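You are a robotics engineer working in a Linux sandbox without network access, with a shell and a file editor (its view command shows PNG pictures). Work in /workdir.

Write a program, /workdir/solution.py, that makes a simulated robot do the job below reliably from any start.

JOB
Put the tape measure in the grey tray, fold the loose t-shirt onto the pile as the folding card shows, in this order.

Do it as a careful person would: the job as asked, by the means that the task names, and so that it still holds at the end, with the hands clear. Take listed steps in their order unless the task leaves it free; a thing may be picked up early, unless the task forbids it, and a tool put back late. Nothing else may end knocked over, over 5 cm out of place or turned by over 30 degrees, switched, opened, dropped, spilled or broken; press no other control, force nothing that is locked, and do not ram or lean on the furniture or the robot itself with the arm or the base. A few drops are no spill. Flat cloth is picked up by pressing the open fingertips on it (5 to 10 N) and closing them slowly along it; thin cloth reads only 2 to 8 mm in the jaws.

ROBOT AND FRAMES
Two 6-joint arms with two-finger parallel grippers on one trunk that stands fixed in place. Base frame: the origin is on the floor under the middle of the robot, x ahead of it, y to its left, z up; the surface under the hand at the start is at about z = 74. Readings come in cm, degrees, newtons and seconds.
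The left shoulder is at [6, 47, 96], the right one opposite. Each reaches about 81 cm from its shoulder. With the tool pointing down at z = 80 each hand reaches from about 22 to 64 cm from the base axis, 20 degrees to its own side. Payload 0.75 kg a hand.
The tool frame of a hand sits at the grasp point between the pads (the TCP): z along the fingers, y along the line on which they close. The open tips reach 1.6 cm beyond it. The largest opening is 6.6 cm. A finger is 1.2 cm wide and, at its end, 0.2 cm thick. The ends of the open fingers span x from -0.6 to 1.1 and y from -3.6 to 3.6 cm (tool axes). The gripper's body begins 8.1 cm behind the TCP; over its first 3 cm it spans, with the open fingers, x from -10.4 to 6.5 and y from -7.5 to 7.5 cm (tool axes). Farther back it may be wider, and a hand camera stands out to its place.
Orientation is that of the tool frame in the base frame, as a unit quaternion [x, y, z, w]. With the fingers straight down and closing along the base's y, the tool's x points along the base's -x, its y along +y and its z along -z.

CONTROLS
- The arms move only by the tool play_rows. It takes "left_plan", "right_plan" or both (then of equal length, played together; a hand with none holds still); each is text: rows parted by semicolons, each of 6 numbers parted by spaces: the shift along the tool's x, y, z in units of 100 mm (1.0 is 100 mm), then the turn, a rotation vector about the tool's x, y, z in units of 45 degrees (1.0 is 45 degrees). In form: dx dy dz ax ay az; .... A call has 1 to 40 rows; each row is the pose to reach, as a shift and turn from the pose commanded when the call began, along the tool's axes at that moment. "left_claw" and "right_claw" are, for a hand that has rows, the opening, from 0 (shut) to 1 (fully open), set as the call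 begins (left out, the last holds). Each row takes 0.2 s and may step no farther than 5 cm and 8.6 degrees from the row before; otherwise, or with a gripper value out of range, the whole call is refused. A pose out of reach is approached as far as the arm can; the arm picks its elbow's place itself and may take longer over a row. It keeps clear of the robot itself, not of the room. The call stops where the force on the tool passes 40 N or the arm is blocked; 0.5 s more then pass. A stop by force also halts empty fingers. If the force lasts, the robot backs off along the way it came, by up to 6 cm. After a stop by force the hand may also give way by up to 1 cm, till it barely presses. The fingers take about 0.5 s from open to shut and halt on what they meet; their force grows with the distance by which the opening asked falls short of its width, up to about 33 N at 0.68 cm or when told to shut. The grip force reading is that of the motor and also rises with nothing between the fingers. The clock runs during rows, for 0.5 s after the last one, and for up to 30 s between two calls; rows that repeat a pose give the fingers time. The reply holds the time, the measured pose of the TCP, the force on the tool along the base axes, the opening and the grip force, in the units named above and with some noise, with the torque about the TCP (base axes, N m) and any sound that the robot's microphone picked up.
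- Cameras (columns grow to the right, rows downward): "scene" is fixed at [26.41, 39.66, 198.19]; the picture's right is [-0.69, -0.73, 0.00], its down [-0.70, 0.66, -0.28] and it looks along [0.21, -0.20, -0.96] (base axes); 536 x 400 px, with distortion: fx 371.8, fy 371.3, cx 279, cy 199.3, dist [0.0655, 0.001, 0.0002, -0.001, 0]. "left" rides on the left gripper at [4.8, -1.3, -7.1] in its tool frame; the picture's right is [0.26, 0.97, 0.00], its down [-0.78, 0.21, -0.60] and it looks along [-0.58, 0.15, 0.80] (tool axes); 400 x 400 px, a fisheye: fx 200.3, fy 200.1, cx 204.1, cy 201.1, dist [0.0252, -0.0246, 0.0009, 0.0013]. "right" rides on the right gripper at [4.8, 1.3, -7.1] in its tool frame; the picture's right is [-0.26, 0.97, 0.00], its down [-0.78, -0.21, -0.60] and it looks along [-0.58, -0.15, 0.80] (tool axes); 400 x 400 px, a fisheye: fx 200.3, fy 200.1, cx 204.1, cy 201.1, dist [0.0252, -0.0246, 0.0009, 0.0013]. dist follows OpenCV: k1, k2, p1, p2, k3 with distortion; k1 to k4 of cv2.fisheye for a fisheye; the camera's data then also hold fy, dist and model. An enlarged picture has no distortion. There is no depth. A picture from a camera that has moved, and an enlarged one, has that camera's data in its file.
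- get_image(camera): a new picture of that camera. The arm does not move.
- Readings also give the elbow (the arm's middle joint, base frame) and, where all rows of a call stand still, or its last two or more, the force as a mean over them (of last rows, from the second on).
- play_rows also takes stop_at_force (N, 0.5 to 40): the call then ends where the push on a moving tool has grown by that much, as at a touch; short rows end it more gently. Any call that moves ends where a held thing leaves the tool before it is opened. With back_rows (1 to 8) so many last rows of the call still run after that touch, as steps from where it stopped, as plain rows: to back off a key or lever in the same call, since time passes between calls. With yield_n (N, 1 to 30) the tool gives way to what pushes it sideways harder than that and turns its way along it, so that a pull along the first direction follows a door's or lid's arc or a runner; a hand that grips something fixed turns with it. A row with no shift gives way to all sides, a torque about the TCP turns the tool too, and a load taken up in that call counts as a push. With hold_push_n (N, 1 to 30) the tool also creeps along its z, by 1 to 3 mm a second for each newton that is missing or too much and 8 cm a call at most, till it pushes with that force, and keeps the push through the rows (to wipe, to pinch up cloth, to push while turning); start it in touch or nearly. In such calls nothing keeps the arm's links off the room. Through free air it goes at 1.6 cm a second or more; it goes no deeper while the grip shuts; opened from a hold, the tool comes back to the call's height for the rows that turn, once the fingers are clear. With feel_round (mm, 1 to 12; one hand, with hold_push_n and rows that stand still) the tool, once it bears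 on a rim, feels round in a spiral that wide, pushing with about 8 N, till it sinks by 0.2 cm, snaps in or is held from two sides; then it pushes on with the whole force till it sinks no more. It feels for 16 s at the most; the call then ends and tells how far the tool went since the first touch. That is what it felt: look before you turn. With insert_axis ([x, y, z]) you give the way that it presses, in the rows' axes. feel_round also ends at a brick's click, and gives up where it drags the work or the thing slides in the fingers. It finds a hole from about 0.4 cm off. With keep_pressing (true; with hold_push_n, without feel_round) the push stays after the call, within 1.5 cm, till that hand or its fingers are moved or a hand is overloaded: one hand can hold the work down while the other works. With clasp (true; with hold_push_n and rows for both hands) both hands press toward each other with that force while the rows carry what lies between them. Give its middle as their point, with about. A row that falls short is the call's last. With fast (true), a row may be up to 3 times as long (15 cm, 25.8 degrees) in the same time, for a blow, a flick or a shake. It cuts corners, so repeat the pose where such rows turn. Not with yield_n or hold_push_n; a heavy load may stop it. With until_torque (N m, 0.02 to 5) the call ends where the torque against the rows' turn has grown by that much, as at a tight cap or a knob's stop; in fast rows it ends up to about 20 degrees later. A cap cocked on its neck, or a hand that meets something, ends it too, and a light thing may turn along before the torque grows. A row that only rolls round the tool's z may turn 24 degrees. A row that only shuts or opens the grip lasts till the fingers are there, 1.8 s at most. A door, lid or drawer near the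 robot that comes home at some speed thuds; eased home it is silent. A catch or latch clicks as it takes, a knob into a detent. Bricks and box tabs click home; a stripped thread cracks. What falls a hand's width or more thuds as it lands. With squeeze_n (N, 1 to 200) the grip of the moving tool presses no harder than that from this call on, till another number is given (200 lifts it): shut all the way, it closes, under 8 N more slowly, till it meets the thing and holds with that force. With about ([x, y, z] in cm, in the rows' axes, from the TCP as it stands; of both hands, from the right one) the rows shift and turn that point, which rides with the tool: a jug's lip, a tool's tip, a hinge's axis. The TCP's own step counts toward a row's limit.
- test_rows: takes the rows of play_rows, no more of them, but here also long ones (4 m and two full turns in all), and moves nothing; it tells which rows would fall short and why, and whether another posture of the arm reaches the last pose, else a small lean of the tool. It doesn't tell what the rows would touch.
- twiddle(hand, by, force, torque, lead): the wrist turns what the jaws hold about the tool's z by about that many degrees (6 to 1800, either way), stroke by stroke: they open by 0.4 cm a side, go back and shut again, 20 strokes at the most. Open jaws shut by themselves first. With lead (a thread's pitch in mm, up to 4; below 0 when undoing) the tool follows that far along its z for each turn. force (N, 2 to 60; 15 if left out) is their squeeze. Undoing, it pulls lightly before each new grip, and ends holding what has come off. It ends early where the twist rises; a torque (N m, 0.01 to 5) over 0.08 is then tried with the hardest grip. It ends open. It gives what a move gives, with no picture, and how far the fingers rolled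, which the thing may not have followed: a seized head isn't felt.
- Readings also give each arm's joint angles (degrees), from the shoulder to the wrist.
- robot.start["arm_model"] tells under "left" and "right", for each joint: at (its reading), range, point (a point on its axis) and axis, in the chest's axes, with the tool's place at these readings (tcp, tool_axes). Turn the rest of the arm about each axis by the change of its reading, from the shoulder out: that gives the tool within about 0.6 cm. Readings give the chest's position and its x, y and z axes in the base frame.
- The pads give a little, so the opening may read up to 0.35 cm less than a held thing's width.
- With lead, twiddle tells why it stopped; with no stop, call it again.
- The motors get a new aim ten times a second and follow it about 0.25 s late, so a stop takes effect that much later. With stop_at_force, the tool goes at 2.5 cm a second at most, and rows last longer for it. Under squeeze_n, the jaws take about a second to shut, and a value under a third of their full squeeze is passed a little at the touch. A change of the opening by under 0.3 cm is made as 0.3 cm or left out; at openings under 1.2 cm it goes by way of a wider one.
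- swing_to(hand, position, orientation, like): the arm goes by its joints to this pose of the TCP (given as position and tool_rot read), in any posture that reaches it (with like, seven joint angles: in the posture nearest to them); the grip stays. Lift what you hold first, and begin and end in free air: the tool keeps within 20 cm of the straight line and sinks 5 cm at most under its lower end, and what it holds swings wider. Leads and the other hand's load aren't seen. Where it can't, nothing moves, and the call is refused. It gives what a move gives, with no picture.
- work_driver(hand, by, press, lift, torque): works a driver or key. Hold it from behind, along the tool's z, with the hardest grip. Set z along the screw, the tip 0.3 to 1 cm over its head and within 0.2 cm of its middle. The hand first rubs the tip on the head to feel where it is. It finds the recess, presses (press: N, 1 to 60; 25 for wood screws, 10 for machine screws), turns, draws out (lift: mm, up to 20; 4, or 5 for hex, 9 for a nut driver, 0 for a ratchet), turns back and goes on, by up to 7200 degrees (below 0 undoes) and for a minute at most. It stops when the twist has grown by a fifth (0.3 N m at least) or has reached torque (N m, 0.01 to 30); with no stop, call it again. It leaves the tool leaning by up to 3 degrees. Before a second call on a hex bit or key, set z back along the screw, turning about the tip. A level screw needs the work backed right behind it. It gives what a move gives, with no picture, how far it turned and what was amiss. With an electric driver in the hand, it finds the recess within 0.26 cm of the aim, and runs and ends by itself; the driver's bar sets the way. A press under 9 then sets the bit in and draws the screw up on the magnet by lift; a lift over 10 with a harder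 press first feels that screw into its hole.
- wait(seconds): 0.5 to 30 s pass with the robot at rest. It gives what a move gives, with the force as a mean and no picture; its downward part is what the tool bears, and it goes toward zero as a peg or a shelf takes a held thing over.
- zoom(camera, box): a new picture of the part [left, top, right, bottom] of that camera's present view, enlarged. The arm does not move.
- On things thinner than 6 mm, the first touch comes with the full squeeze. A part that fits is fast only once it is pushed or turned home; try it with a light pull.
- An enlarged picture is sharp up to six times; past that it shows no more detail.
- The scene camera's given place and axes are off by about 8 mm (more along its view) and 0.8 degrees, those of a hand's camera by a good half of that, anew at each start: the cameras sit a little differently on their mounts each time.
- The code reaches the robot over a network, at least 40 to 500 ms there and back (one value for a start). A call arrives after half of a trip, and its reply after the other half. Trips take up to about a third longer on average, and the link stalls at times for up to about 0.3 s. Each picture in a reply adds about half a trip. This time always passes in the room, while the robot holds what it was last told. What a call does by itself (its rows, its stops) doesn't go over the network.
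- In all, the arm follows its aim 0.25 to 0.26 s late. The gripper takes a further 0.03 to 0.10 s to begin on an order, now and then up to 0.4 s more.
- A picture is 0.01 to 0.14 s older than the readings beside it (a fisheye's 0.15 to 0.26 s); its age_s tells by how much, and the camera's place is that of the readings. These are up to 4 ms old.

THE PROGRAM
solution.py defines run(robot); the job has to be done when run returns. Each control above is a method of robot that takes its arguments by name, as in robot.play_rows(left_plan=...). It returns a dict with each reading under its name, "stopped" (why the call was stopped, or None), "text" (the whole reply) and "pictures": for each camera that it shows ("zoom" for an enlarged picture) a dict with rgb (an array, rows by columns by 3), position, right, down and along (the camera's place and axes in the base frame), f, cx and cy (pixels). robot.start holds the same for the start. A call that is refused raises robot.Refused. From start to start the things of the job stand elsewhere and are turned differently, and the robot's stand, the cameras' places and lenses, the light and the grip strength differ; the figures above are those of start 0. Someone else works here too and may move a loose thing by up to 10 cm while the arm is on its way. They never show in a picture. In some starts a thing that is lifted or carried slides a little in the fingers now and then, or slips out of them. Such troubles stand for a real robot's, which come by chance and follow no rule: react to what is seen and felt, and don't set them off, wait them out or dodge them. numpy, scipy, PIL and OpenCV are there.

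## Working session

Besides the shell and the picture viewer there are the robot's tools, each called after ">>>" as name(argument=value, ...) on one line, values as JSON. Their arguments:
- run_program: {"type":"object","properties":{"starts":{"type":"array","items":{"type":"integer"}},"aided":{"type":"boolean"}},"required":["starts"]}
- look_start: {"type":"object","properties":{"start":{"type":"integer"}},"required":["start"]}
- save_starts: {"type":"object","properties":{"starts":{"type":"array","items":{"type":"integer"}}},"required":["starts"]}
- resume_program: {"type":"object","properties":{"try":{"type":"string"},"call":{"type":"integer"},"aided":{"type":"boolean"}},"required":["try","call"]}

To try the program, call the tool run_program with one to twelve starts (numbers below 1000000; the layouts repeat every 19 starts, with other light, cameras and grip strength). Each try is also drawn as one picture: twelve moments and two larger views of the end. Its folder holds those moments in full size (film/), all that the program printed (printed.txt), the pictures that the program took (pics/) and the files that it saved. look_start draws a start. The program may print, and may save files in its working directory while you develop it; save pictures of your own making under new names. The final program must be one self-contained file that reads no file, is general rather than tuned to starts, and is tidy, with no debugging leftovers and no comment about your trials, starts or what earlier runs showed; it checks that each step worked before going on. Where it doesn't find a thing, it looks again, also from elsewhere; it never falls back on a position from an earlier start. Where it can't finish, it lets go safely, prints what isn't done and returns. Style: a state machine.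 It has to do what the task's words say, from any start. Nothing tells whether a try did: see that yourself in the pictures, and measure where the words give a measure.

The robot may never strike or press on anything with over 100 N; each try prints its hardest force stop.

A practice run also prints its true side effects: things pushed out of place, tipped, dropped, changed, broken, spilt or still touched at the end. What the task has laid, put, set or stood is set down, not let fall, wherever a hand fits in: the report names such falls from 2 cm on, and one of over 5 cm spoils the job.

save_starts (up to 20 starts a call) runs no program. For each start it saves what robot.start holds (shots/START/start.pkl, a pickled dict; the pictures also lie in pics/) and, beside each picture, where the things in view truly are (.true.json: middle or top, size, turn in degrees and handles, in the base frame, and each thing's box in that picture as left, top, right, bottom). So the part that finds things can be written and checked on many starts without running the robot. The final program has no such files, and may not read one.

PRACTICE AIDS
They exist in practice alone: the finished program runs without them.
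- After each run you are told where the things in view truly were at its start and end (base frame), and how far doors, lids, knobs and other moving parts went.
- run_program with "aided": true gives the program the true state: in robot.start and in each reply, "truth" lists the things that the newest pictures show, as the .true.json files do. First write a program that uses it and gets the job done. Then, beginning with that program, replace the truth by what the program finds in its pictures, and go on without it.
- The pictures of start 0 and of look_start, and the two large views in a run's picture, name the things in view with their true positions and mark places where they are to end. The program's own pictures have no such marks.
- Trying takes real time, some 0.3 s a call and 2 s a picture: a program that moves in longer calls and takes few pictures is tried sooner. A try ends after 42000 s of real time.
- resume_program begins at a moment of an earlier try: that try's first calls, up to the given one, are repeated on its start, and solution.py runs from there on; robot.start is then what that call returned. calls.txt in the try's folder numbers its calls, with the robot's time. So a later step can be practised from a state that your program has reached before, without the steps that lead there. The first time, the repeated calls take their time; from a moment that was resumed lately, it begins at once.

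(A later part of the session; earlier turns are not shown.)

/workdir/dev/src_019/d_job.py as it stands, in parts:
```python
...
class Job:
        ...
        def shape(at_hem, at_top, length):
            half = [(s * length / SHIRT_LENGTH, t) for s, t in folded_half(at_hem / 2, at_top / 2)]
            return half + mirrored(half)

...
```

>>> run_program(starts=[91,92,93,94,95,96,97,98,99,100,101,102], aided=false)

```text
start 91: the program ran to its end; ended at 318 s after 179 calls; force stops 0; side effects: none; picture: runs/026_start91/film.png
truly, at the start (base frame, cm): tape measure middle [29.8, -14.2, 74.9], turned -65.0 degrees; works tray top [42.2, -30.0, 74.4], turned -126.0 degrees; blue t-shirt middle [49.1, 9.0, 74.2], its own corners (two of the hem, then the upper outer ends) [[24.3, 23.2, 74.2], [27.8, -9.9, 74.2], [63.2, -14.9, 74.3], [57.9, 35.3, 74.3]], the middle of its top edge [69.3, 11.2, 74.2], 100% lying open; grey tray middle [42.2, -30.0, 75.0], turned -126.0 degrees
truly, at the end (base frame, cm): tape measure middle [42.7, -30.1, 75.3], turned -48.0 degrees; works tray top [42.2, -30.0, 74.4], turned -126.0 degrees; blue t-shirt middle [48.3, 46.0, 79.6], its own corners (two of the hem, then the upper outer ends) [[57.3, 54.9, 78.3], [56.9, 42.1, 78.6], [51.0, 49.3, 78.6], [56.3, 46.3, 78.6]], the middle of its top edge [59.9, 46.6, 78.3], 28% lying open; folded blue t-shirt middle [50.1, 46.9, 77.1], turned -77.0 degrees; folded blue t-shirt middle [49.9, 47.3, 75.0], turned -79.0 degrees; grey tray middle [42.2, -30.0, 75.0], turned -126.0 degrees
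Stopped in inspect_shirt: the shirt, lying as it should, was not found
Not done: the t-shirt does not lie neatly folded on the pile

start 92: the program ran to its end; ended at 244 s after 147 calls; force stops 0; side effects: none; picture: runs/026_start92/film.png
truly, at the start (base frame, cm): tape measure middle [34.4, -14.0, 74.9], turned -44.0 degrees; works tray top [33.7, -26.7, 74.4], turned -79.0 degrees; blue t-shirt middle [49.1, 9.0, 74.2], its own corners (two of the hem, then the upper outer ends) [[24.3, 23.2, 74.2], [27.8, -9.9, 74.2], [63.2, -14.9, 74.3], [57.9, 35.3, 74.3]], the middle of its top edge [69.3, 11.2, 74.2], 100% lying open; grey tray middle [33.7, -26.7, 75.0], turned -79.0 degrees
truly, at the end (base frame, cm): tape measure middle [33.4, -26.6, 75.3], turned -121.0 degrees; works tray top [33.7, -26.7, 74.4], turned -79.0 degrees; blue t-shirt middle [42.8, 48.4, 79.7], its own corners (two of the hem, then the upper outer ends) [[49.7, 56.8, 79.1], [53.1, 44.6, 79.3], [45.2, 53.8, 79.5], [50.0, 45.1, 80.8]], the middle of its top edge [53.8, 51.5, 78.3], 27% lying open; folded blue t-shirt middle [44.6, 48.8, 77.1], turned -71.0 degrees; folded blue t-shirt middle [44.4, 48.8, 75.0], turned -71.0 degrees
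Done.

start 93: the program ran to its end; ended at 224 s after 147 calls; force stops 0; side effects: none; picture: runs/026_start93/film.png
truly, at the start (base frame, cm): tape measure middle [31.1, -20.7, 74.9], turned -89.0 degrees; works tray top [42.4, -27.5, 74.4], turned -63.0 degrees; blue t-shirt middle [49.1, 9.0, 74.2], its own corners (two of the hem, then the upper outer ends) [[24.3, 23.2, 74.2], [27.8, -9.9, 74.2], [63.2, -14.9, 74.3], [57.9, 35.3, 74.3]], the middle of its top edge [69.3, 11.2, 74.2], 100% lying open; grey tray middle [42.4, -27.5, 75.0], turned -63.0 degrees
truly, at the end (base frame, cm): tape measure middle [42.8, -27.7, 75.3], turned -31.0 degrees; works tray top [42.4, -27.5, 74.4], turned -63.0 degrees; blue t-shirt middle [38.8, 48.2, 79.6], its own corners (two of the hem, then the upper outer ends) [[47.2, 56.6, 78.4], [46.0, 42.2, 78.5], [43.8, 54.2, 79.9], [44.3, 41.8, 81.4]], the middle of its top edge [50.4, 49.4, 78.3], 27% lying open; folded blue t-shirt middle [40.3, 48.2, 77.1], turned -83.0 degrees; folded blue t-shirt middle [40.4, 48.6, 75.0], turned -84.0 degrees
Done.

start 94: the program ran to its end; ended at 260 s after 178 calls; force stops 0; side effects: none; picture: runs/026_start94/film.png
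truly, at the start (base frame, cm): tape measure middle [31.7, -23.5, 74.9], turned -62.0 degrees; works tray top [48.3, -25.2, 74.4], turned -83.0 degrees; blue t-shirt middle [49.1, 9.1, 74.2], its own corners (two of the hem, then the upper outer ends) [[24.3, 23.2, 74.2], [27.8, -9.9, 74.2], [63.2, -14.8, 74.3], [57.9, 35.4, 74.3]], the middle of its top edge [69.3, 11.2, 74.2], 100% lying open; grey tray middle [48.3, -25.2, 75.0], turned -83.0 degrees
truly, at the end (base frame, cm): tape measure middle [48.5, -25.0, 75.3], turned -49.0 degrees; works tray top [48.3, -25.2, 74.4], turned -83.0 degrees; blue t-shirt middle [45.0, 48.0, 79.3], its own corners (two of the hem, then the upper outer ends) [[49.2, 59.4, 74.4], [54.7, 42.0, 78.9], [50.4, 52.3, 78.7], [54.3, 48.7, 78.7]], the middle of its top edge [56.6, 48.5, 78.3], 30% lying open; folded blue t-shirt middle [46.8, 46.9, 77.1], turned -87.0 degrees; folded blue t-shirt middle [46.9, 46.8, 75.0], turned -87.0 degrees
Not done: the t-shirt does not lie neatly folded on the pile

start 95: the program ran to its end; ended at 226 s after 150 calls; force stops 0; side effects: none; picture: runs/026_start95/film.png
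truly, at the start (base frame, cm): tape measure middle [29.2, -17.6, 74.9], turned -51.0 degrees; works tray top [40.9, -30.4, 74.4], turned -58.0 degrees; blue t-shirt middle [49.1, 9.0, 74.2], its own corners (two of the hem, then the upper outer ends) [[24.3, 23.2, 74.2], [27.8, -9.9, 74.2], [63.2, -14.9, 74.3], [57.9, 35.3, 74.3]], the middle of its top edge [69.3, 11.2, 74.2], 100% lying open; grey tray middle [40.9, -30.4, 75.0], turned -58.0 degrees
truly, at the end (base frame, cm): tape measure middle [41.5, -30.2, 75.3], turned 28.0 degrees; works tray top [40.9, -30.4, 74.4], turned -58.0 degrees; blue t-shirt middle [40.4, 46.6, 79.7], its own corners (two of the hem, then the upper outer ends) [[49.5, 52.4, 78.3], [48.3, 42.9, 79.0], [46.8, 50.5, 79.5], [46.0, 41.4, 81.2]], the middle of its top edge [51.3, 49.5, 78.3], 26% lying open; folded blue t-shirt middle [41.4, 46.8, 77.1], turned -86.0 degrees; folded blue t-shirt middle [41.5, 47.0, 75.0], turned -87.0 degrees; grey tray middle [40.9, -30.4, 75.0], turned -58.0 degrees
Done.

start 96: the program ran to its end; ended at 226 s after 147 calls; force stops 0; side effects: none; picture: runs/026_start96/film.png
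truly, at the start (base frame, cm): tape measure middle [36.0, -22.0, 74.9], turned -80.0 degrees; works tray top [45.8, -24.9, 74.4], turned -93.0 degrees; blue t-shirt middle [49.1, 9.0, 74.2], its own corners (two of the hem, then the upper outer ends) [[24.3, 23.2, 74.2], [27.8, -9.9, 74.2], [63.2, -14.9, 74.3], [57.9, 35.3, 74.3]], the middle of its top edge [69.3, 11.2, 74.2], 100% lying open; grey tray middle [45.8, -24.9, 75.0], turned -93.0 degrees
truly, at the end (base frame, cm): tape measure middle [45.5, -25.0, 75.3], turned -66.0 degrees; works tray top [45.8, -24.9, 74.4], turned -93.0 degrees; blue t-shirt middle [39.4, 47.6, 79.6], its own corners (two of the hem, then the upper outer ends) [[46.6, 56.3, 78.4], [48.2, 43.3, 79.4], [43.9, 50.9, 79.4], [46.7, 43.2, 80.9]], the middle of its top edge [50.8, 49.3, 78.3], 28% lying open; folded blue t-shirt middle [41.0, 47.6, 77.1], turned -79.0 degrees; folded blue t-shirt middle [41.0, 48.2, 75.0], turned -79.0 degrees; grey tray middle [45.8, -24.9, 75.0], turned -93.0 degrees
Done.

start 97: the program ran to its end; ended at 262 s after 147 calls; force stops 0; side effects: none; picture: runs/026_start97/film.png
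truly, at the start (base frame, cm): tape measure middle [35.6, -25.0, 74.9], turned -83.0 degrees; works tray top [47.1, -25.8, 74.4], turned -68.0 degrees; blue t-shirt middle [49.1, 9.1, 74.2], its own corners (two of the hem, then the upper outer ends) [[24.3, 23.2, 74.2], [27.8, -9.9, 74.2], [63.2, -14.8, 74.3], [57.9, 35.4, 74.3]], the middle of its top edge [69.3, 11.2, 74.2], 100% lying open; grey tray middle [47.1, -25.8, 75.0], turned -68.0 degrees
truly, at the end (base frame, cm): tape measure middle [47.6, -25.5, 75.3], turned -56.0 degrees; works tray top [47.1, -25.8, 74.4], turned -68.0 degrees; blue t-shirt middle [39.4, 44.1, 79.8], its own corners (two of the hem, then the upper outer ends) [[49.4, 48.0, 79.0], [46.8, 37.4, 79.2], [45.5, 48.2, 79.8], [43.7, 38.1, 81.7]], the middle of its top edge [50.4, 44.1, 78.3], 25% lying open; folded blue t-shirt middle [41.6, 44.2, 77.1], turned -92.0 degrees; folded blue t-shirt middle [41.5, 43.8, 75.0], turned -92.0 degrees
Done.

start 98: the program ran to its end; ended at 283 s after 158 calls; force stops 1, the hardest at 40 N; side effects: none; picture: runs/026_start98/film.png
truly, at the start (base frame, cm): tape measure middle [30.3, -22.2, 74.9], turned -56.0 degrees; works tray top [49.6, -28.9, 74.4], turned -79.0 degrees; blue t-shirt middle [49.1, 9.0, 74.2], its own corners (two of the hem, then the upper outer ends) [[24.3, 23.2, 74.2], [27.8, -9.9, 74.2], [63.2, -14.9, 74.3], [57.9, 35.3, 74.3]], the middle of its top edge [69.3, 11.2, 74.2], 100% lying open; grey tray middle [49.6, -28.9, 75.0], turned -79.0 degrees
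truly, at the end (base frame, cm): tape measure middle [50.0, -29.0, 75.3], turned -31.0 degrees; works tray top [49.6, -28.9, 74.4], turned -79.0 degrees; blue t-shirt middle [42.4, 48.6, 79.7], its own corners (two of the hem, then the upper outer ends) [[52.3, 53.0, 79.5], [51.0, 47.0, 79.7], [47.0, 53.2, 79.8], [46.4, 41.3, 80.6]], the middle of its top edge [53.4, 48.3, 78.3], 25% lying open; grey tray middle [49.6, -28.9, 75.0], turned -79.0 degrees; folded blue t-shirt middle [44.4, 48.7, 77.1], turned -93.0 degrees
Done.

start 99: the program ran to its end; ended at 49 s after 29 calls; force stops 0; side effects: none; picture: runs/026_start99/film.png
truly, at the start (base frame, cm): tape measure middle [36.2, -20.1, 74.9], turned -60.0 degrees; works tray top [47.7, -25.5, 74.4], turned -70.0 degrees; blue t-shirt middle [49.1, 9.0, 74.2], its own corners (two of the hem, then the upper outer ends) [[24.3, 23.2, 74.2], [27.8, -9.9, 74.2], [63.2, -14.9, 74.3], [57.9, 35.3, 74.3]], the middle of its top edge [69.3, 11.2, 74.2], 100% lying open; grey tray middle [47.7, -25.5, 75.0], turned -70.0 degrees
truly, at the end (base frame, cm): tape measure middle [36.2, -20.1, 74.9], turned -60.0 degrees; works tray top [47.7, -25.5, 74.4], turned -70.0 degrees; blue t-shirt middle [49.1, 9.0, 74.2], its own corners (two of the hem, then the upper outer ends) [[24.3, 23.2, 74.2], [27.8, -9.9, 74.2], [63.2, -14.9, 74.3], [57.9, 35.3, 74.3]], the middle of its top edge [69.3, 11.2, 74.2], 100% lying open; folded blue t-shirt middle [40.0, 49.2, 77.1], turned -76.0 degrees; grey tray middle [47.7, -25.5, 75.0], turned -70.0 degrees; folded blue t-shirt middle [39.8, 50.1, 75.0], turned -79.0 degrees
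Stopped in calibrate: it found no way there; nothing moved
Not done: the tape measure is not in the tray; the t-shirt does not lie neatly folded on the pile

start 100: the program ran to its end; ended at 314 s after 233 calls; force stops 3, the hardest at 50 N; side effects: none; picture: runs/026_start100/film.png
truly, at the start (base frame, cm): tape measure middle [37.9, -13.0, 74.9], turned -79.0 degrees; works tray top [48.1, -25.9, 74.4], turned -102.0 degrees; blue t-shirt middle [49.1, 9.0, 74.2], its own corners (two of the hem, then the upper outer ends) [[24.3, 23.2, 74.2], [27.8, -9.9, 74.2], [63.2, -14.9, 74.3], [57.9, 35.3, 74.3]], the middle of its top edge [69.3, 11.2, 74.2], 100% lying open; grey tray middle [48.1, -25.9, 75.0], turned -102.0 degrees
truly, at the end (base frame, cm): tape measure middle [48.7, -25.8, 75.3], turned -41.0 degrees; works tray top [48.1, -25.9, 74.4], turned -102.0 degrees; blue t-shirt middle [47.2, 15.3, 74.7], its own corners (two of the hem, then the upper outer ends) [[51.5, -7.4, 74.5], [37.0, -3.0, 74.2], [31.3, 26.2, 74.7], [44.2, 25.5, 76.7]], the middle of its top edge [53.1, 33.8, 75.1], 70% lying open; folded blue t-shirt middle [42.2, 49.8, 77.1], turned -75.0 degrees; grey tray middle [48.1, -25.9, 75.0], turned -102.0 degrees; folded blue t-shirt middle [42.0, 50.7, 75.0], turned -78.0 degrees
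Stopped in fold_near_side: it keeps failing
Not done: the t-shirt does not lie neatly folded on the pile

start 101: the program ran to its end; ended at 242 s after 158 calls; force stops 0; side effects: none; picture: runs/026_start101/film.png
truly, at the start (base frame, cm): tape measure middle [33.6, -13.8, 74.9], turned -31.0 degrees; works tray top [41.9, -29.5, 74.4], turned -100.0 degrees; blue t-shirt middle [49.1, 9.0, 74.2], its own corners (two of the hem, then the upper outer ends) [[24.3, 23.2, 74.2], [27.8, -9.9, 74.2], [63.2, -14.9, 74.3], [57.9, 35.3, 74.3]], the middle of its top edge [69.3, 11.2, 74.2], 100% lying open; grey tray middle [41.9, -29.5, 75.0], turned -100.0 degrees
truly, at the end (base frame, cm): tape measure middle [42.0, -29.8, 75.3], turned 22.0 degrees; works tray top [41.9, -29.5, 74.4], turned -100.0 degrees; blue t-shirt middle [47.0, 49.1, 79.5], its own corners (two of the hem, then the upper outer ends) [[54.4, 55.7, 79.1], [58.3, 45.7, 78.9], [49.0, 56.2, 79.9], [54.8, 46.4, 80.9]], the middle of its top edge [57.9, 52.9, 78.3], 27% lying open; folded blue t-shirt middle [48.7, 49.8, 77.1], turned -70.0 degrees; folded blue t-shirt middle [48.5, 49.7, 75.0], turned -71.0 degrees; grey tray middle [41.9, -29.5, 75.0], turned -100.0 degrees
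Done.

start 102: the program ran to its end; ended at 245 s after 155 calls; force stops 0; side effects: none; picture: runs/026_start102/film.png
truly, at the start (base frame, cm): tape measure middle [34.0, -14.2, 74.9], turned -69.0 degrees; works tray top [36.0, -26.8, 74.4], turned -112.0 degrees; blue t-shirt middle [49.1, 9.0, 74.2], its own corners (two of the hem, then the upper outer ends) [[24.3, 23.2, 74.2], [27.8, -9.9, 74.2], [63.2, -14.9, 74.3], [57.9, 35.3, 74.3]], the middle of its top edge [69.3, 11.2, 74.2], 100% lying open; grey tray middle [36.0, -26.8, 75.0], turned -112.0 degrees; folded blue t-shirt middle [40.6, 46.1, 77.1], turned -98.0 degrees
truly, at the end (base frame, cm): tape measure middle [35.7, -27.0, 75.3], turned -9.0 degrees; works tray top [36.1, -26.5, 74.4], turned -112.0 degrees; blue t-shirt middle [40.4, 45.1, 79.7], its own corners (two of the hem, then the upper outer ends) [[48.8, 45.5, 79.2], [47.7, 37.5, 78.6], [45.3, 50.9, 79.8], [44.9, 38.6, 80.7]], the middle of its top edge [51.5, 43.6, 78.3], 25% lying open; folded blue t-shirt middle [41.1, 45.3, 77.1], turned -95.0 degrees; folded blue t-shirt middle [41.2, 44.6, 75.0], turned -95.0 degrees
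Done.
```

```bash
cd /workdir; ls runs/026_start99 runs/026_start99/pics; cut -c1-200 runs/026_start99/calls.txt; ls runs/026_start100/pics | tr '\n' ' '
```

```text
runs/026_start99:
calls.txt
film
film.png
pics
printed.txt
solution.py

runs/026_start99/pics:
000_left.json
000_left.png
000_right.json
000_right.png
000_scene.json
000_scene.png
002_zoom.json
002_zoom.png
006_left.json
006_left.png
007_right.json
007_right.png
011_left.json
011_left.png
012_right.json
012_right.png
016_left.json
016_left.png
017_right.json
017_right.png
021_left.json
021_left.png
022_right.json
022_right.png
025_zoom.json
025_zoom.png
028_left.json
028_left.png
030_right.json
030_right.png
1 2.7 s play_rows
2 3.1 s zoom
3 6.8 s play_rows
4 8.0 s play_rows
5 8.4 s get_image
6 9.0 s get_image
7 12.0 s play_rows
8 13.2 s play_rows
9 13.7 s get_image
10 14.3 s get_image
11 16.9 s play_rows
12 18.0 s play_rows
13 18.6 s get_image
14 19.3 s get_image
15 23.4 s play_rows
16 24.6 s play_rows
17 24.9 s get_image
18 25.6 s get_image
19 34.9 s play_rows
20 35.3 s zoom
21 38.7 s play_rows
22 39.9 s play_rows
23 40.3 s get_image
24 41.0 s get_image
25 42.5 s play_rows
26 45.1 s swing_to
27 47.0 s play_rows
28 48.3 s play_rows
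000_left.json 000_left.png 000_right.json 000_right.png 000_scene.json 000_scene.png 002_zoom.json 002_zoom.png 006_left.json 006_left.png 007_right.json 007_right.png 010_left.json 010_left.png 011_right.json 011_right.png 015_left.json 015_left.png 016_right.json 016_right.png 020_left.json 020_left.png 021_right.json 021_right.png 025_right.json 025_right.png 031_right.json 031_right.png 045_right.json 045_right.png 047_zoom.json 047_zoom.png 065_zoom.json 065_zoom.png 068_left.json 068_left.png 100_zoom.json 100_zoom.png 104_left.json 104_left.png 134_zoom.json 134_zoom.png 138_left.json 138_left.png 167_zoom.json 167_zoom.png 170_left.json 170_left.png 202_zoom.json 202_zoom.png 205_left.json 205_left.png 233_zoom.json 233_zoom.png 237_left.json 237_left.png 265_zoom.json 265_zoom.png 268_left.json 268_left.png 
```

View /workdir/runs/026_start99/film.png

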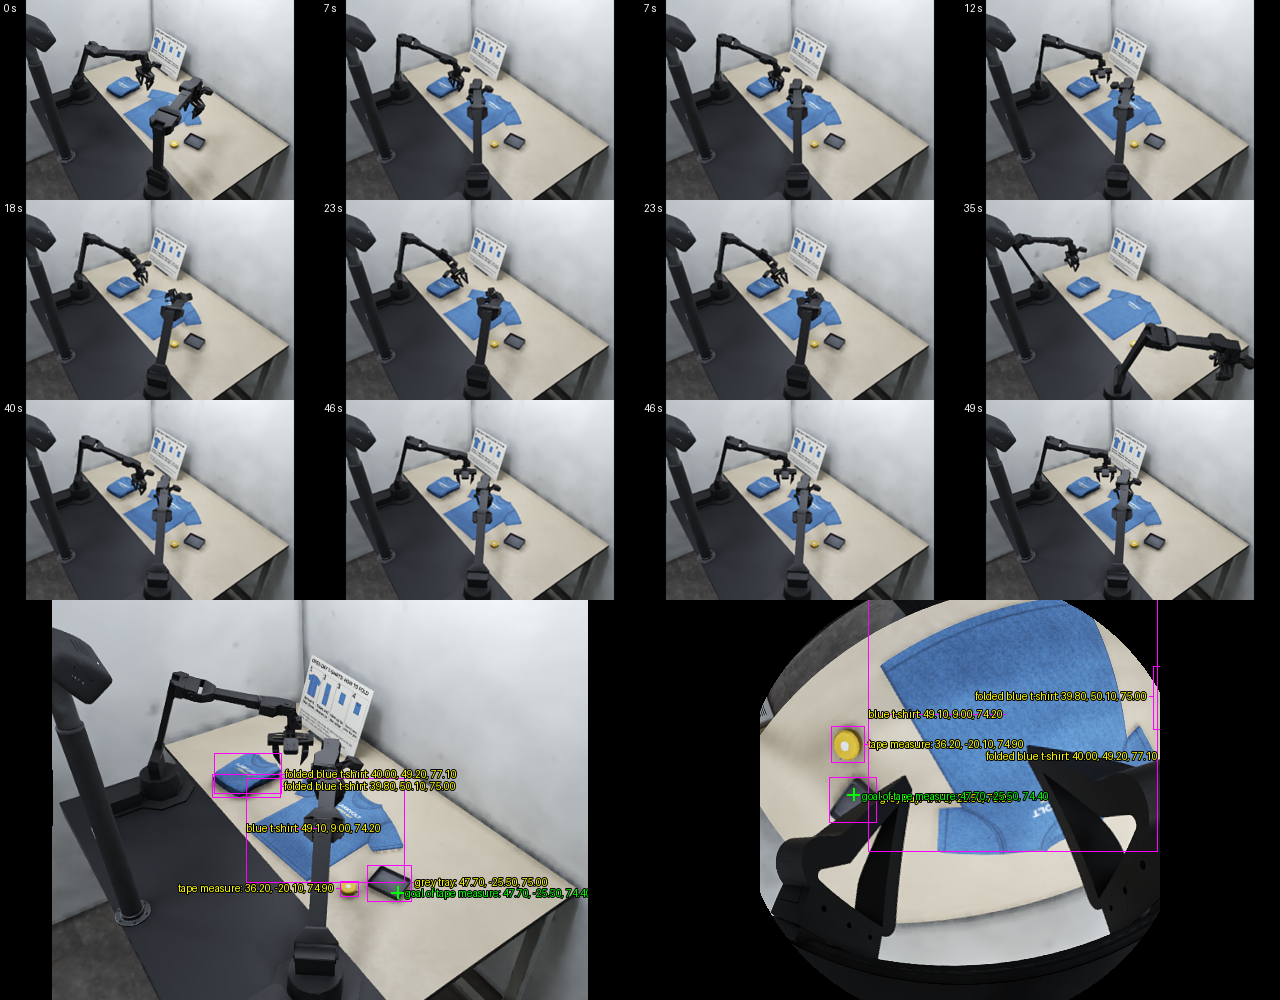

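```bash
cd /workdir && cat runs/026_start99/pics/006_left.json; echo; cat runs/026_start99/pics/002_zoom.json; echo; python3 - <<'EOF'
import cv2,glob,numpy as np
fs=sorted(glob.glob('runs/026_start99/pics/*.png'))
fs=[f for f in fs if '000_l' not in f and '000_r' not in f]
ims=[]
for f in fs:
    im=cv2.imread(f); im=cv2.resize(im,(300,300)); cv2.putText(im,f.split('/')[-1],(3,14),0,.5,(0,0,255)); ims.append(im)
while len(ims)%5: ims.append(ims[0]*0)
cv2.imwrite('/tmp/m.png',np.vstack([np.hstack(ims[i:i+5]) for i in range(0,len(ims),5)]))
EOF
cat dev/fake.py | head -60
```

```text
{"position": [33.34, 24.89, 96.02], "right": [-0.25, 0.9679, 0.0249], "down": [0.774, 0.1843, 0.6057], "along": [0.5817, 0.1707, -0.7953], "f": 200.3, "cx": 204.1, "cy": 201.1, "fy": 200.1, "dist": [0.0252, -0.0246, 0.0009, 0.0013], "model": "fisheye", "age_s": 0.159}
{"position": [-34.38, -106.74, 195.59], "right": [0.816, -0.578, 0.0], "down": [-0.3475, -0.4906, -0.7991], "along": [0.4619, 0.6521, -0.6012], "f": 1041.8, "cx": 286.9, "cy": 135.3, "age_s": 0.046}
"""Kinematic stand-in that runs solution.py without physics, to catch errors and joint-limit trouble."""
import sys,os,pickle,copy,importlib.util,numpy as np
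sys.path.insert(0,'/workdir/dev')
import lib0
from lib0 import Rot,ik
class Fake:
    class Refused(Exception): pass
    def __init__(s,n):
        s.start=pickle.load(open(f'/workdir/shots/{n%19}/start.pkl','rb')); s.cur=dict(s.start); s.n=0
        import json; import glob; s.cur['truth']=[t for f in sorted(glob.glob(f'/workdir/shots/{n%19}/pics/*.true.json'))[::-1]+['/workdir/shots/5/pics/000_scene.true.json','/workdir/shots/0/pics/000_scene.true.json'] for t in json.load(open(f))['things']]
    def play_rows(s,**k):
        s.n+=1; c=dict(s.cur); c["pictures"]={}; c["text"]=""; N=set()
        for h in('left','right'):
            if h+'_claw' in k: c[h+'_gripper_width']=max(0.3,k[h+'_claw']*6.6)
            if h+'_plan' not in k: continue
            rows=np.array([[float(x) for x in r.split()] for r in k[h+'_plan'].split(';')]); N.add(len(rows)); assert len(rows)<=40
            p0=np.array(c[h+'_position']); r0=Rot.from_quat(c[h+'_tool_rot']); pp,rp=p0,r0; f=3 if k.get('fast') else 1; jr=c[h+'_joint angles']; m=-1 if h=='left' else 1; qp=np.array([m*jr[0],jr[1],jr[3],m*jr[4],jr[5],m*jr[6]]); warn=set(); gaps={}
            for i,row in enumerate(rows):
                p=p0+r0.apply(row[:3]*10); r=r0*Rot.from_rotvec(row[3:]*45,degrees=True)
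                assert np.linalg.norm(p-pp)<=5*f+1e-6,('step',s.n,h,np.linalg.norm(p-pp)); assert np.degrees((rp.inv()*r).magnitude())<=8.6*f+1e-6,('turn',s.n,h)
                for u in(.25,.5,.75,1):
                    q=ik(h,pp+(p-pp)*u,rp*Rot.from_rotvec((rp.inv()*r).as_rotvec()*u))
                    if q is None: warn.add('far'); continue
                    alt=[q.copy(),q*[1,1,1,1,-1,1]+[0,0,0,180,0,180]]
                    for a in alt:
                        for j in(3,5): a[j]=qp[j]+(a[j]-qp[j]+180)%360-180
                    q=min(alt,key=lambda a:np.abs(a-qp).sum())
                    if q[1]>70: warn.add('shoulder')
                    if q[4]>126 or q[4]<-105: warn.add('pitch')
                    if abs(q[3]-qp[3])>10: warn.add('singular')
                    if abs(q[3])>168: warn.add('roll1')
                    if abs(q[5])>168: warn.add('roll2')
                    qp=q
                pp,rp=p,r
                for what,g in s.job.clearance(h,p,r,c[h+'_gripper_width']).items():
                    if g<1.5: gaps[what]=min(gaps.get(what,9),round(float(g),1))
            m=-1 if h=='left' else 1; c[h+'_joint angles']=[m*qp[0],qp[1],0,qp[2],m*qp[3],qp[4],m*qp[5]]
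            if warn or gaps: sys.stderr.write(f'call {s.n} {s.job.name} {h} {warn or ""} {gaps or ""} end {pp.round(1)} q {qp.round()}\n')
            c[h+'_position']=list(pp); c[h+'_tool_rot']=list(rp.as_quat())
        assert len(N)==1; c['clock']=round(c['clock']+0.2*N.pop()+0.7,1); s.cur=c; return c
    def get_image(s,camera): s.n+=1; return dict(s.cur,pictures={camera:s.start['pictures'][camera]})
    def zoom(s,camera,box): s.n+=1; return dict(s.cur,pictures={'zoom':s.start['pictures'][camera]})
    def swing_to(s,hand,position,orientation,like):
        s.n+=1; sys.stderr.write(f'call {s.n} swing {hand}\n'); s.cur=dict(s.cur); s.cur.update({hand+'_position':position,hand+'_tool_rot':orientation,hand+'_joint angles':like}); return s.cur
    def wait(s,seconds): s.n+=1; return s.cur
    def test_rows(s,**k): return dict(s.cur)
if __name__=='__main__':
    for n in map(int,sys.argv[1:]):
        os.makedirs(f'/tmp/fake/runs_start{n}',exist_ok=True); os.chdir(f'/tmp/fake/runs_start{n}'); lib0._log[0]=open('log.txt','w')
        sp=importlib.util.spec_from_file_location('sol','/workdir/solution.py'); m=importlib.util.module_from_spec(sp); sp.loader.exec_module(m)
        f=Fake(n); sys.stderr.write(f'--- {n}\n'); m.run(f); sys.stderr.write(f'    clock {f.cur["clock"]}\n')
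```

View /tmp/m.png

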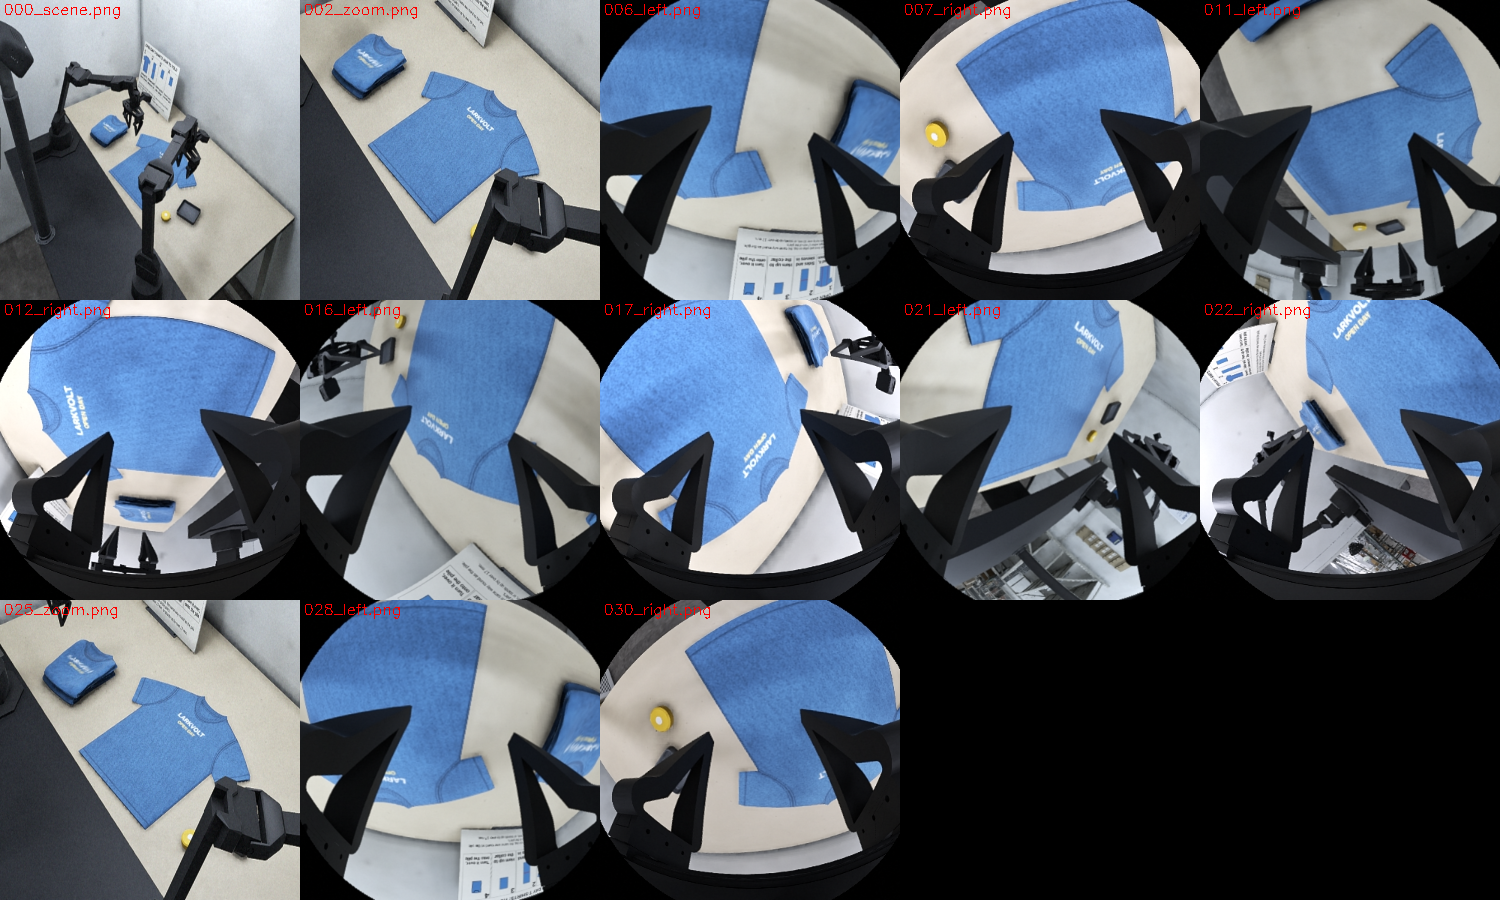

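>>> save_starts(starts=[91,92,93,94,95,96,97,98,99,100,101,102])

```text
shots/91: start.pkl, pics/000_scene.true.json, pics/000_right.true.json, pics/000_left.true.json
shots/92: start.pkl, pics/000_scene.true.json, pics/000_right.true.json, pics/000_left.true.json
shots/93: start.pkl, pics/000_scene.true.json, pics/000_right.true.json, pics/000_left.true.json
shots/94: start.pkl, pics/000_scene.true.json, pics/000_right.true.json, pics/000_left.true.json
shots/95: start.pkl, pics/000_scene.true.json, pics/000_right.true.json, pics/000_left.true.json
shots/96: start.pkl, pics/000_scene.true.json, pics/000_right.true.json, pics/000_left.true.json
shots/97: start.pkl, pics/000_scene.true.json, pics/000_right.true.json, pics/000_left.true.json
shots/98: start.pkl, pics/000_scene.true.json, pics/000_right.true.json, pics/000_left.true.json
shots/99: start.pkl, pics/000_scene.true.json, pics/000_right.true.json, pics/000_left.true.json
shots/100: start.pkl, pics/000_scene.true.json, pics/000_right.true.json, pics/000_left.true.json
shots/101: start.pkl, pics/000_scene.true.json, pics/000_right.true.json, pics/000_left.true.json
shots/102: start.pkl, pics/000_scene.true.json, pics/000_right.true.json, pics/000_left.true.json
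```

View /workdir/runs/026_start100/film.png

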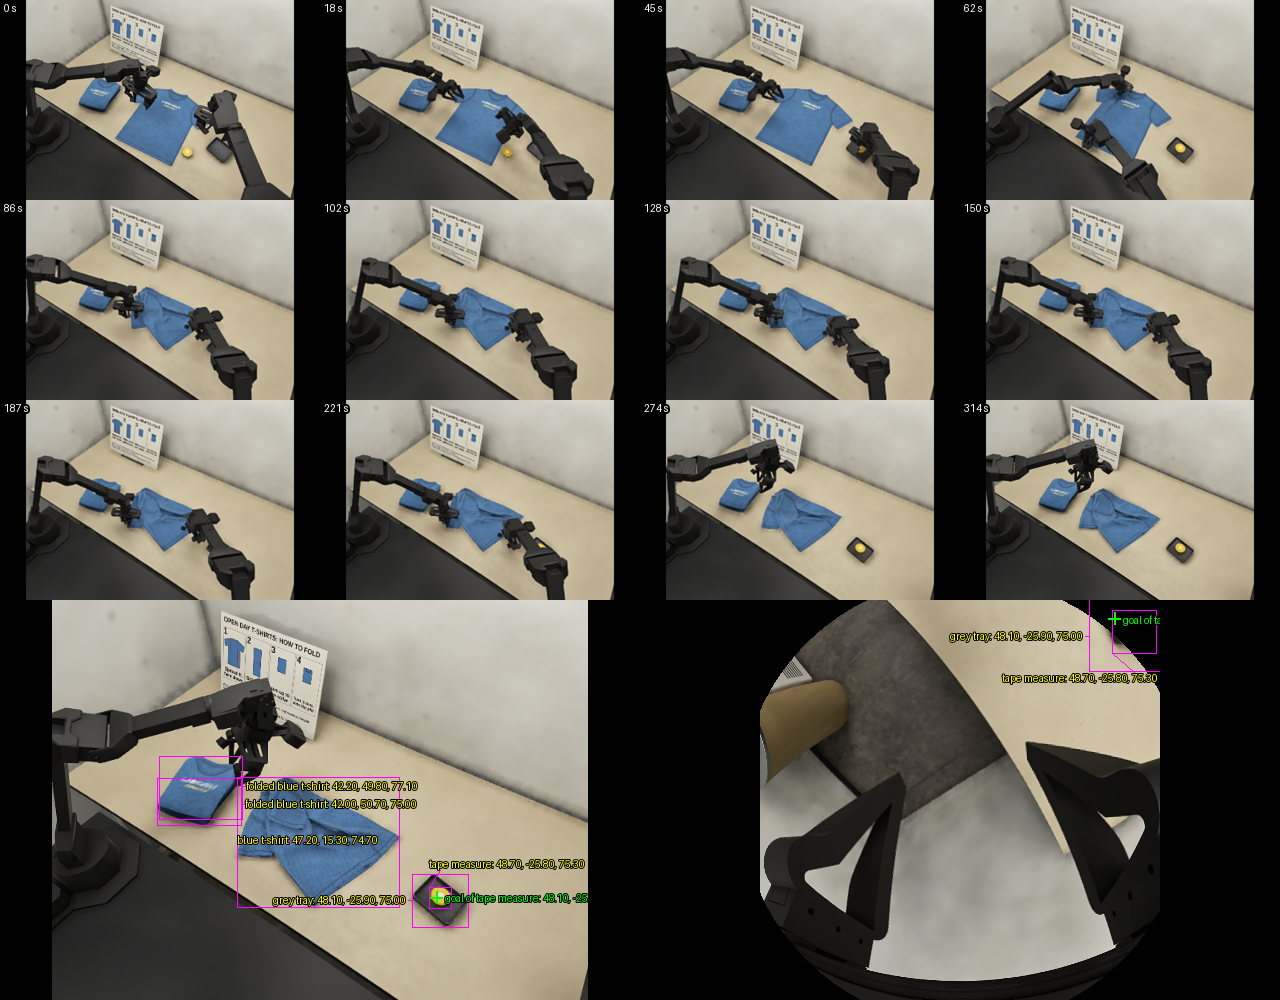

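```bash
cd /workdir && ls runs/026_start100/film; sed -n 36,75p runs/026_start100/calls.txt | tr '\n' ';'; echo; sed -n 36,56p runs/026_start96/calls.txt | tr '\n' ';'; python3 - <<'EOF'
import cv2,glob,numpy as np
R='runs/026_start100/pics/'
fs=[R+'047_zoom.png',R+'065_zoom.png',R+'068_left.png',R+'100_zoom.png',R+'104_left.png',R+'268_left.png']
ims=[]
for f in fs:
    im=cv2.imread(f); im=cv2.resize(im,(500,500*im.shape[0]//im.shape[1])); im=cv2.copyMakeBorder(im,0,max(0,500-im.shape[0]),0,0,0)[:500]; cv2.putText(im,f.split('/')[-1],(3,14),0,.5,(0,0,255)); ims.append(im)
cv2.imwrite('/tmp/m.png',np.vstack([np.hstack(ims[i:i+3]) for i in range(0,len(ims),3)]))
EOF
```

```text
00_0s.png
01_18s.png
02_45s.png
03_62s.png
04_86s.png
05_102s.png
06_128s.png
07_150s.png
08_187s.png
09_221s.png
10_274s.png
11_314s.png
36 50.7 s play_rows;37 50.8 s get_image;38 53.9 s play_rows;39 54.0 s zoom;40 57.0 s play_rows;41 58.1 s play_rows;42 59.3 s play_rows;43 61.2 s play_rows;44 62.1 s play_rows;45 63.2 s play_rows;46 64.4 s play_rows;47 68.5 s play_rows;48 73.5 s play_rows;49 74.6 s play_rows;50 76.3 s play_rows;51 79.4 s play_rows;52 79.5 s zoom;53 82.3 s play_rows;54 83.2 s play_rows;55 83.3 s get_image;56 85.8 s play_rows;57 86.9 s play_rows;58 88.1 s play_rows;59 90.0 s play_rows;60 91.2 s play_rows;61 92.3 s play_rows;62 93.6 s play_rows;63 94.6 s play_rows;64 95.7 s play_rows;65 97.1 s play_rows;66 99.0 s play_rows;67 100.0 s play_rows;68 101.1 s play_rows;69 102.3 s play_rows;70 103.4 s play_rows;71 104.6 s play_rows;72 106.0 s play_rows;73 107.9 s play_rows;74 109.1 s play_rows;75 110.6 s play_rows;
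36 46.6 s play_rows;37 46.7 s get_image;38 49.9 s play_rows;39 50.0 s zoom;40 53.0 s play_rows;41 54.0 s play_rows;42 55.2 s play_rows;43 57.0 s play_rows;44 62.6 s play_rows;45 63.8 s play_rows;46 67.9 s play_rows;47 73.0 s play_rows;48 74.0 s play_rows;49 75.7 s play_rows;50 78.8 s play_rows;51 78.8 s zoom;52 81.4 s play_rows;53 82.4 s play_rows;54 83.4 s play_rows;55 85.2 s play_rows;56 86.8 s play_rows;
```

View /tmp/m.png

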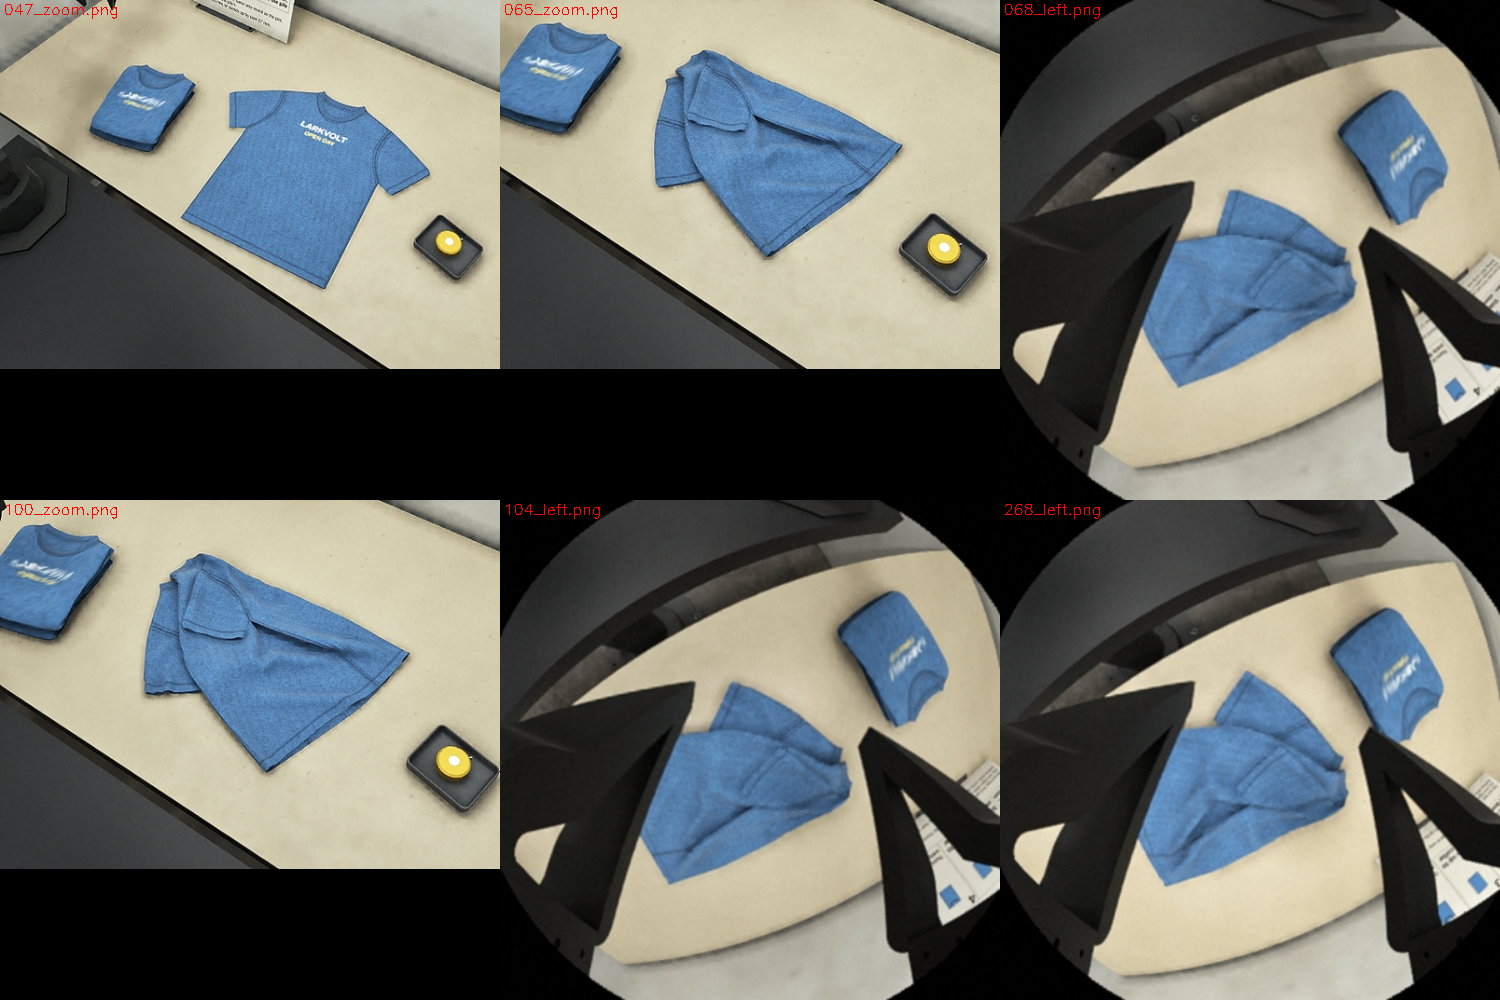

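```bash
cd /workdir && cat > dev/pics.py <<'EOF'
"""pics.py RUN_DIR first [last] : montage of a try's pictures"""
import cv2,glob,sys,os,numpy as np
S=int(os.environ.get('S',375)); C=int(os.environ.get('C',4))
lo=int(sys.argv[2]); hi=int(sys.argv[3]) if len(sys.argv)>3 else 999
fs=[f for f in sorted(glob.glob(f'/workdir/runs/{sys.argv[1]}/pics/*.png')) if lo<=int(f.split('/')[-1][:3])<=hi]
ims=[]
for f in fs:
    im=cv2.imread(f); k=S/max(im.shape[:2]); im=cv2.resize(im,None,fx=k,fy=k,interpolation=cv2.INTER_AREA); o=np.zeros((S,S,3),np.uint8); o[:im.shape[0],:im.shape[1]]=im[:S,:S]; cv2.putText(o,f.split('/')[-1],(3,14),0,.5,(0,0,255)); ims.append(o)
while len(ims)%C: ims.append(ims[0]*0)
cv2.imwrite(os.environ.get('O','/tmp/m.png'),np.vstack([np.hstack(ims[i:i+C]) for i in range(0,len(ims),C)]))
EOF
ls runs/026_start91/pics/*.png | xargs -n1 basename | tr '\n' ' '; S=300 C=5 python3 dev/pics.py 026_start91 55;  S=300 C=5 O=/tmp/m2.png python3 dev/pics.py 026_start94 55
```

```text
000_left.png 000_right.png 000_scene.png 002_zoom.png 006_left.png 007_right.png 011_left.png 012_right.png 015_left.png 016_right.png 020_left.png 022_right.png 026_right.png 032_right.png 046_right.png 049_zoom.png 066_zoom.png 080_zoom.png 090_zoom.png 106_zoom.png 115_zoom.png 119_left.png 129_left.png 132_zoom.png 144_left.png 145_right.png 149_left.png 150_right.png 153_left.png 154_right.png 160_left.png 161_right.png 164_left.png 165_right.png 168_left.png 169_right.png 175_zoom.png 178_right.png 180_zoom.png 184_left.png 186_zoom.png 189_right.png 191_zoom.png 195_left.png 200_left.png 209_left.png 212_right.png 
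```

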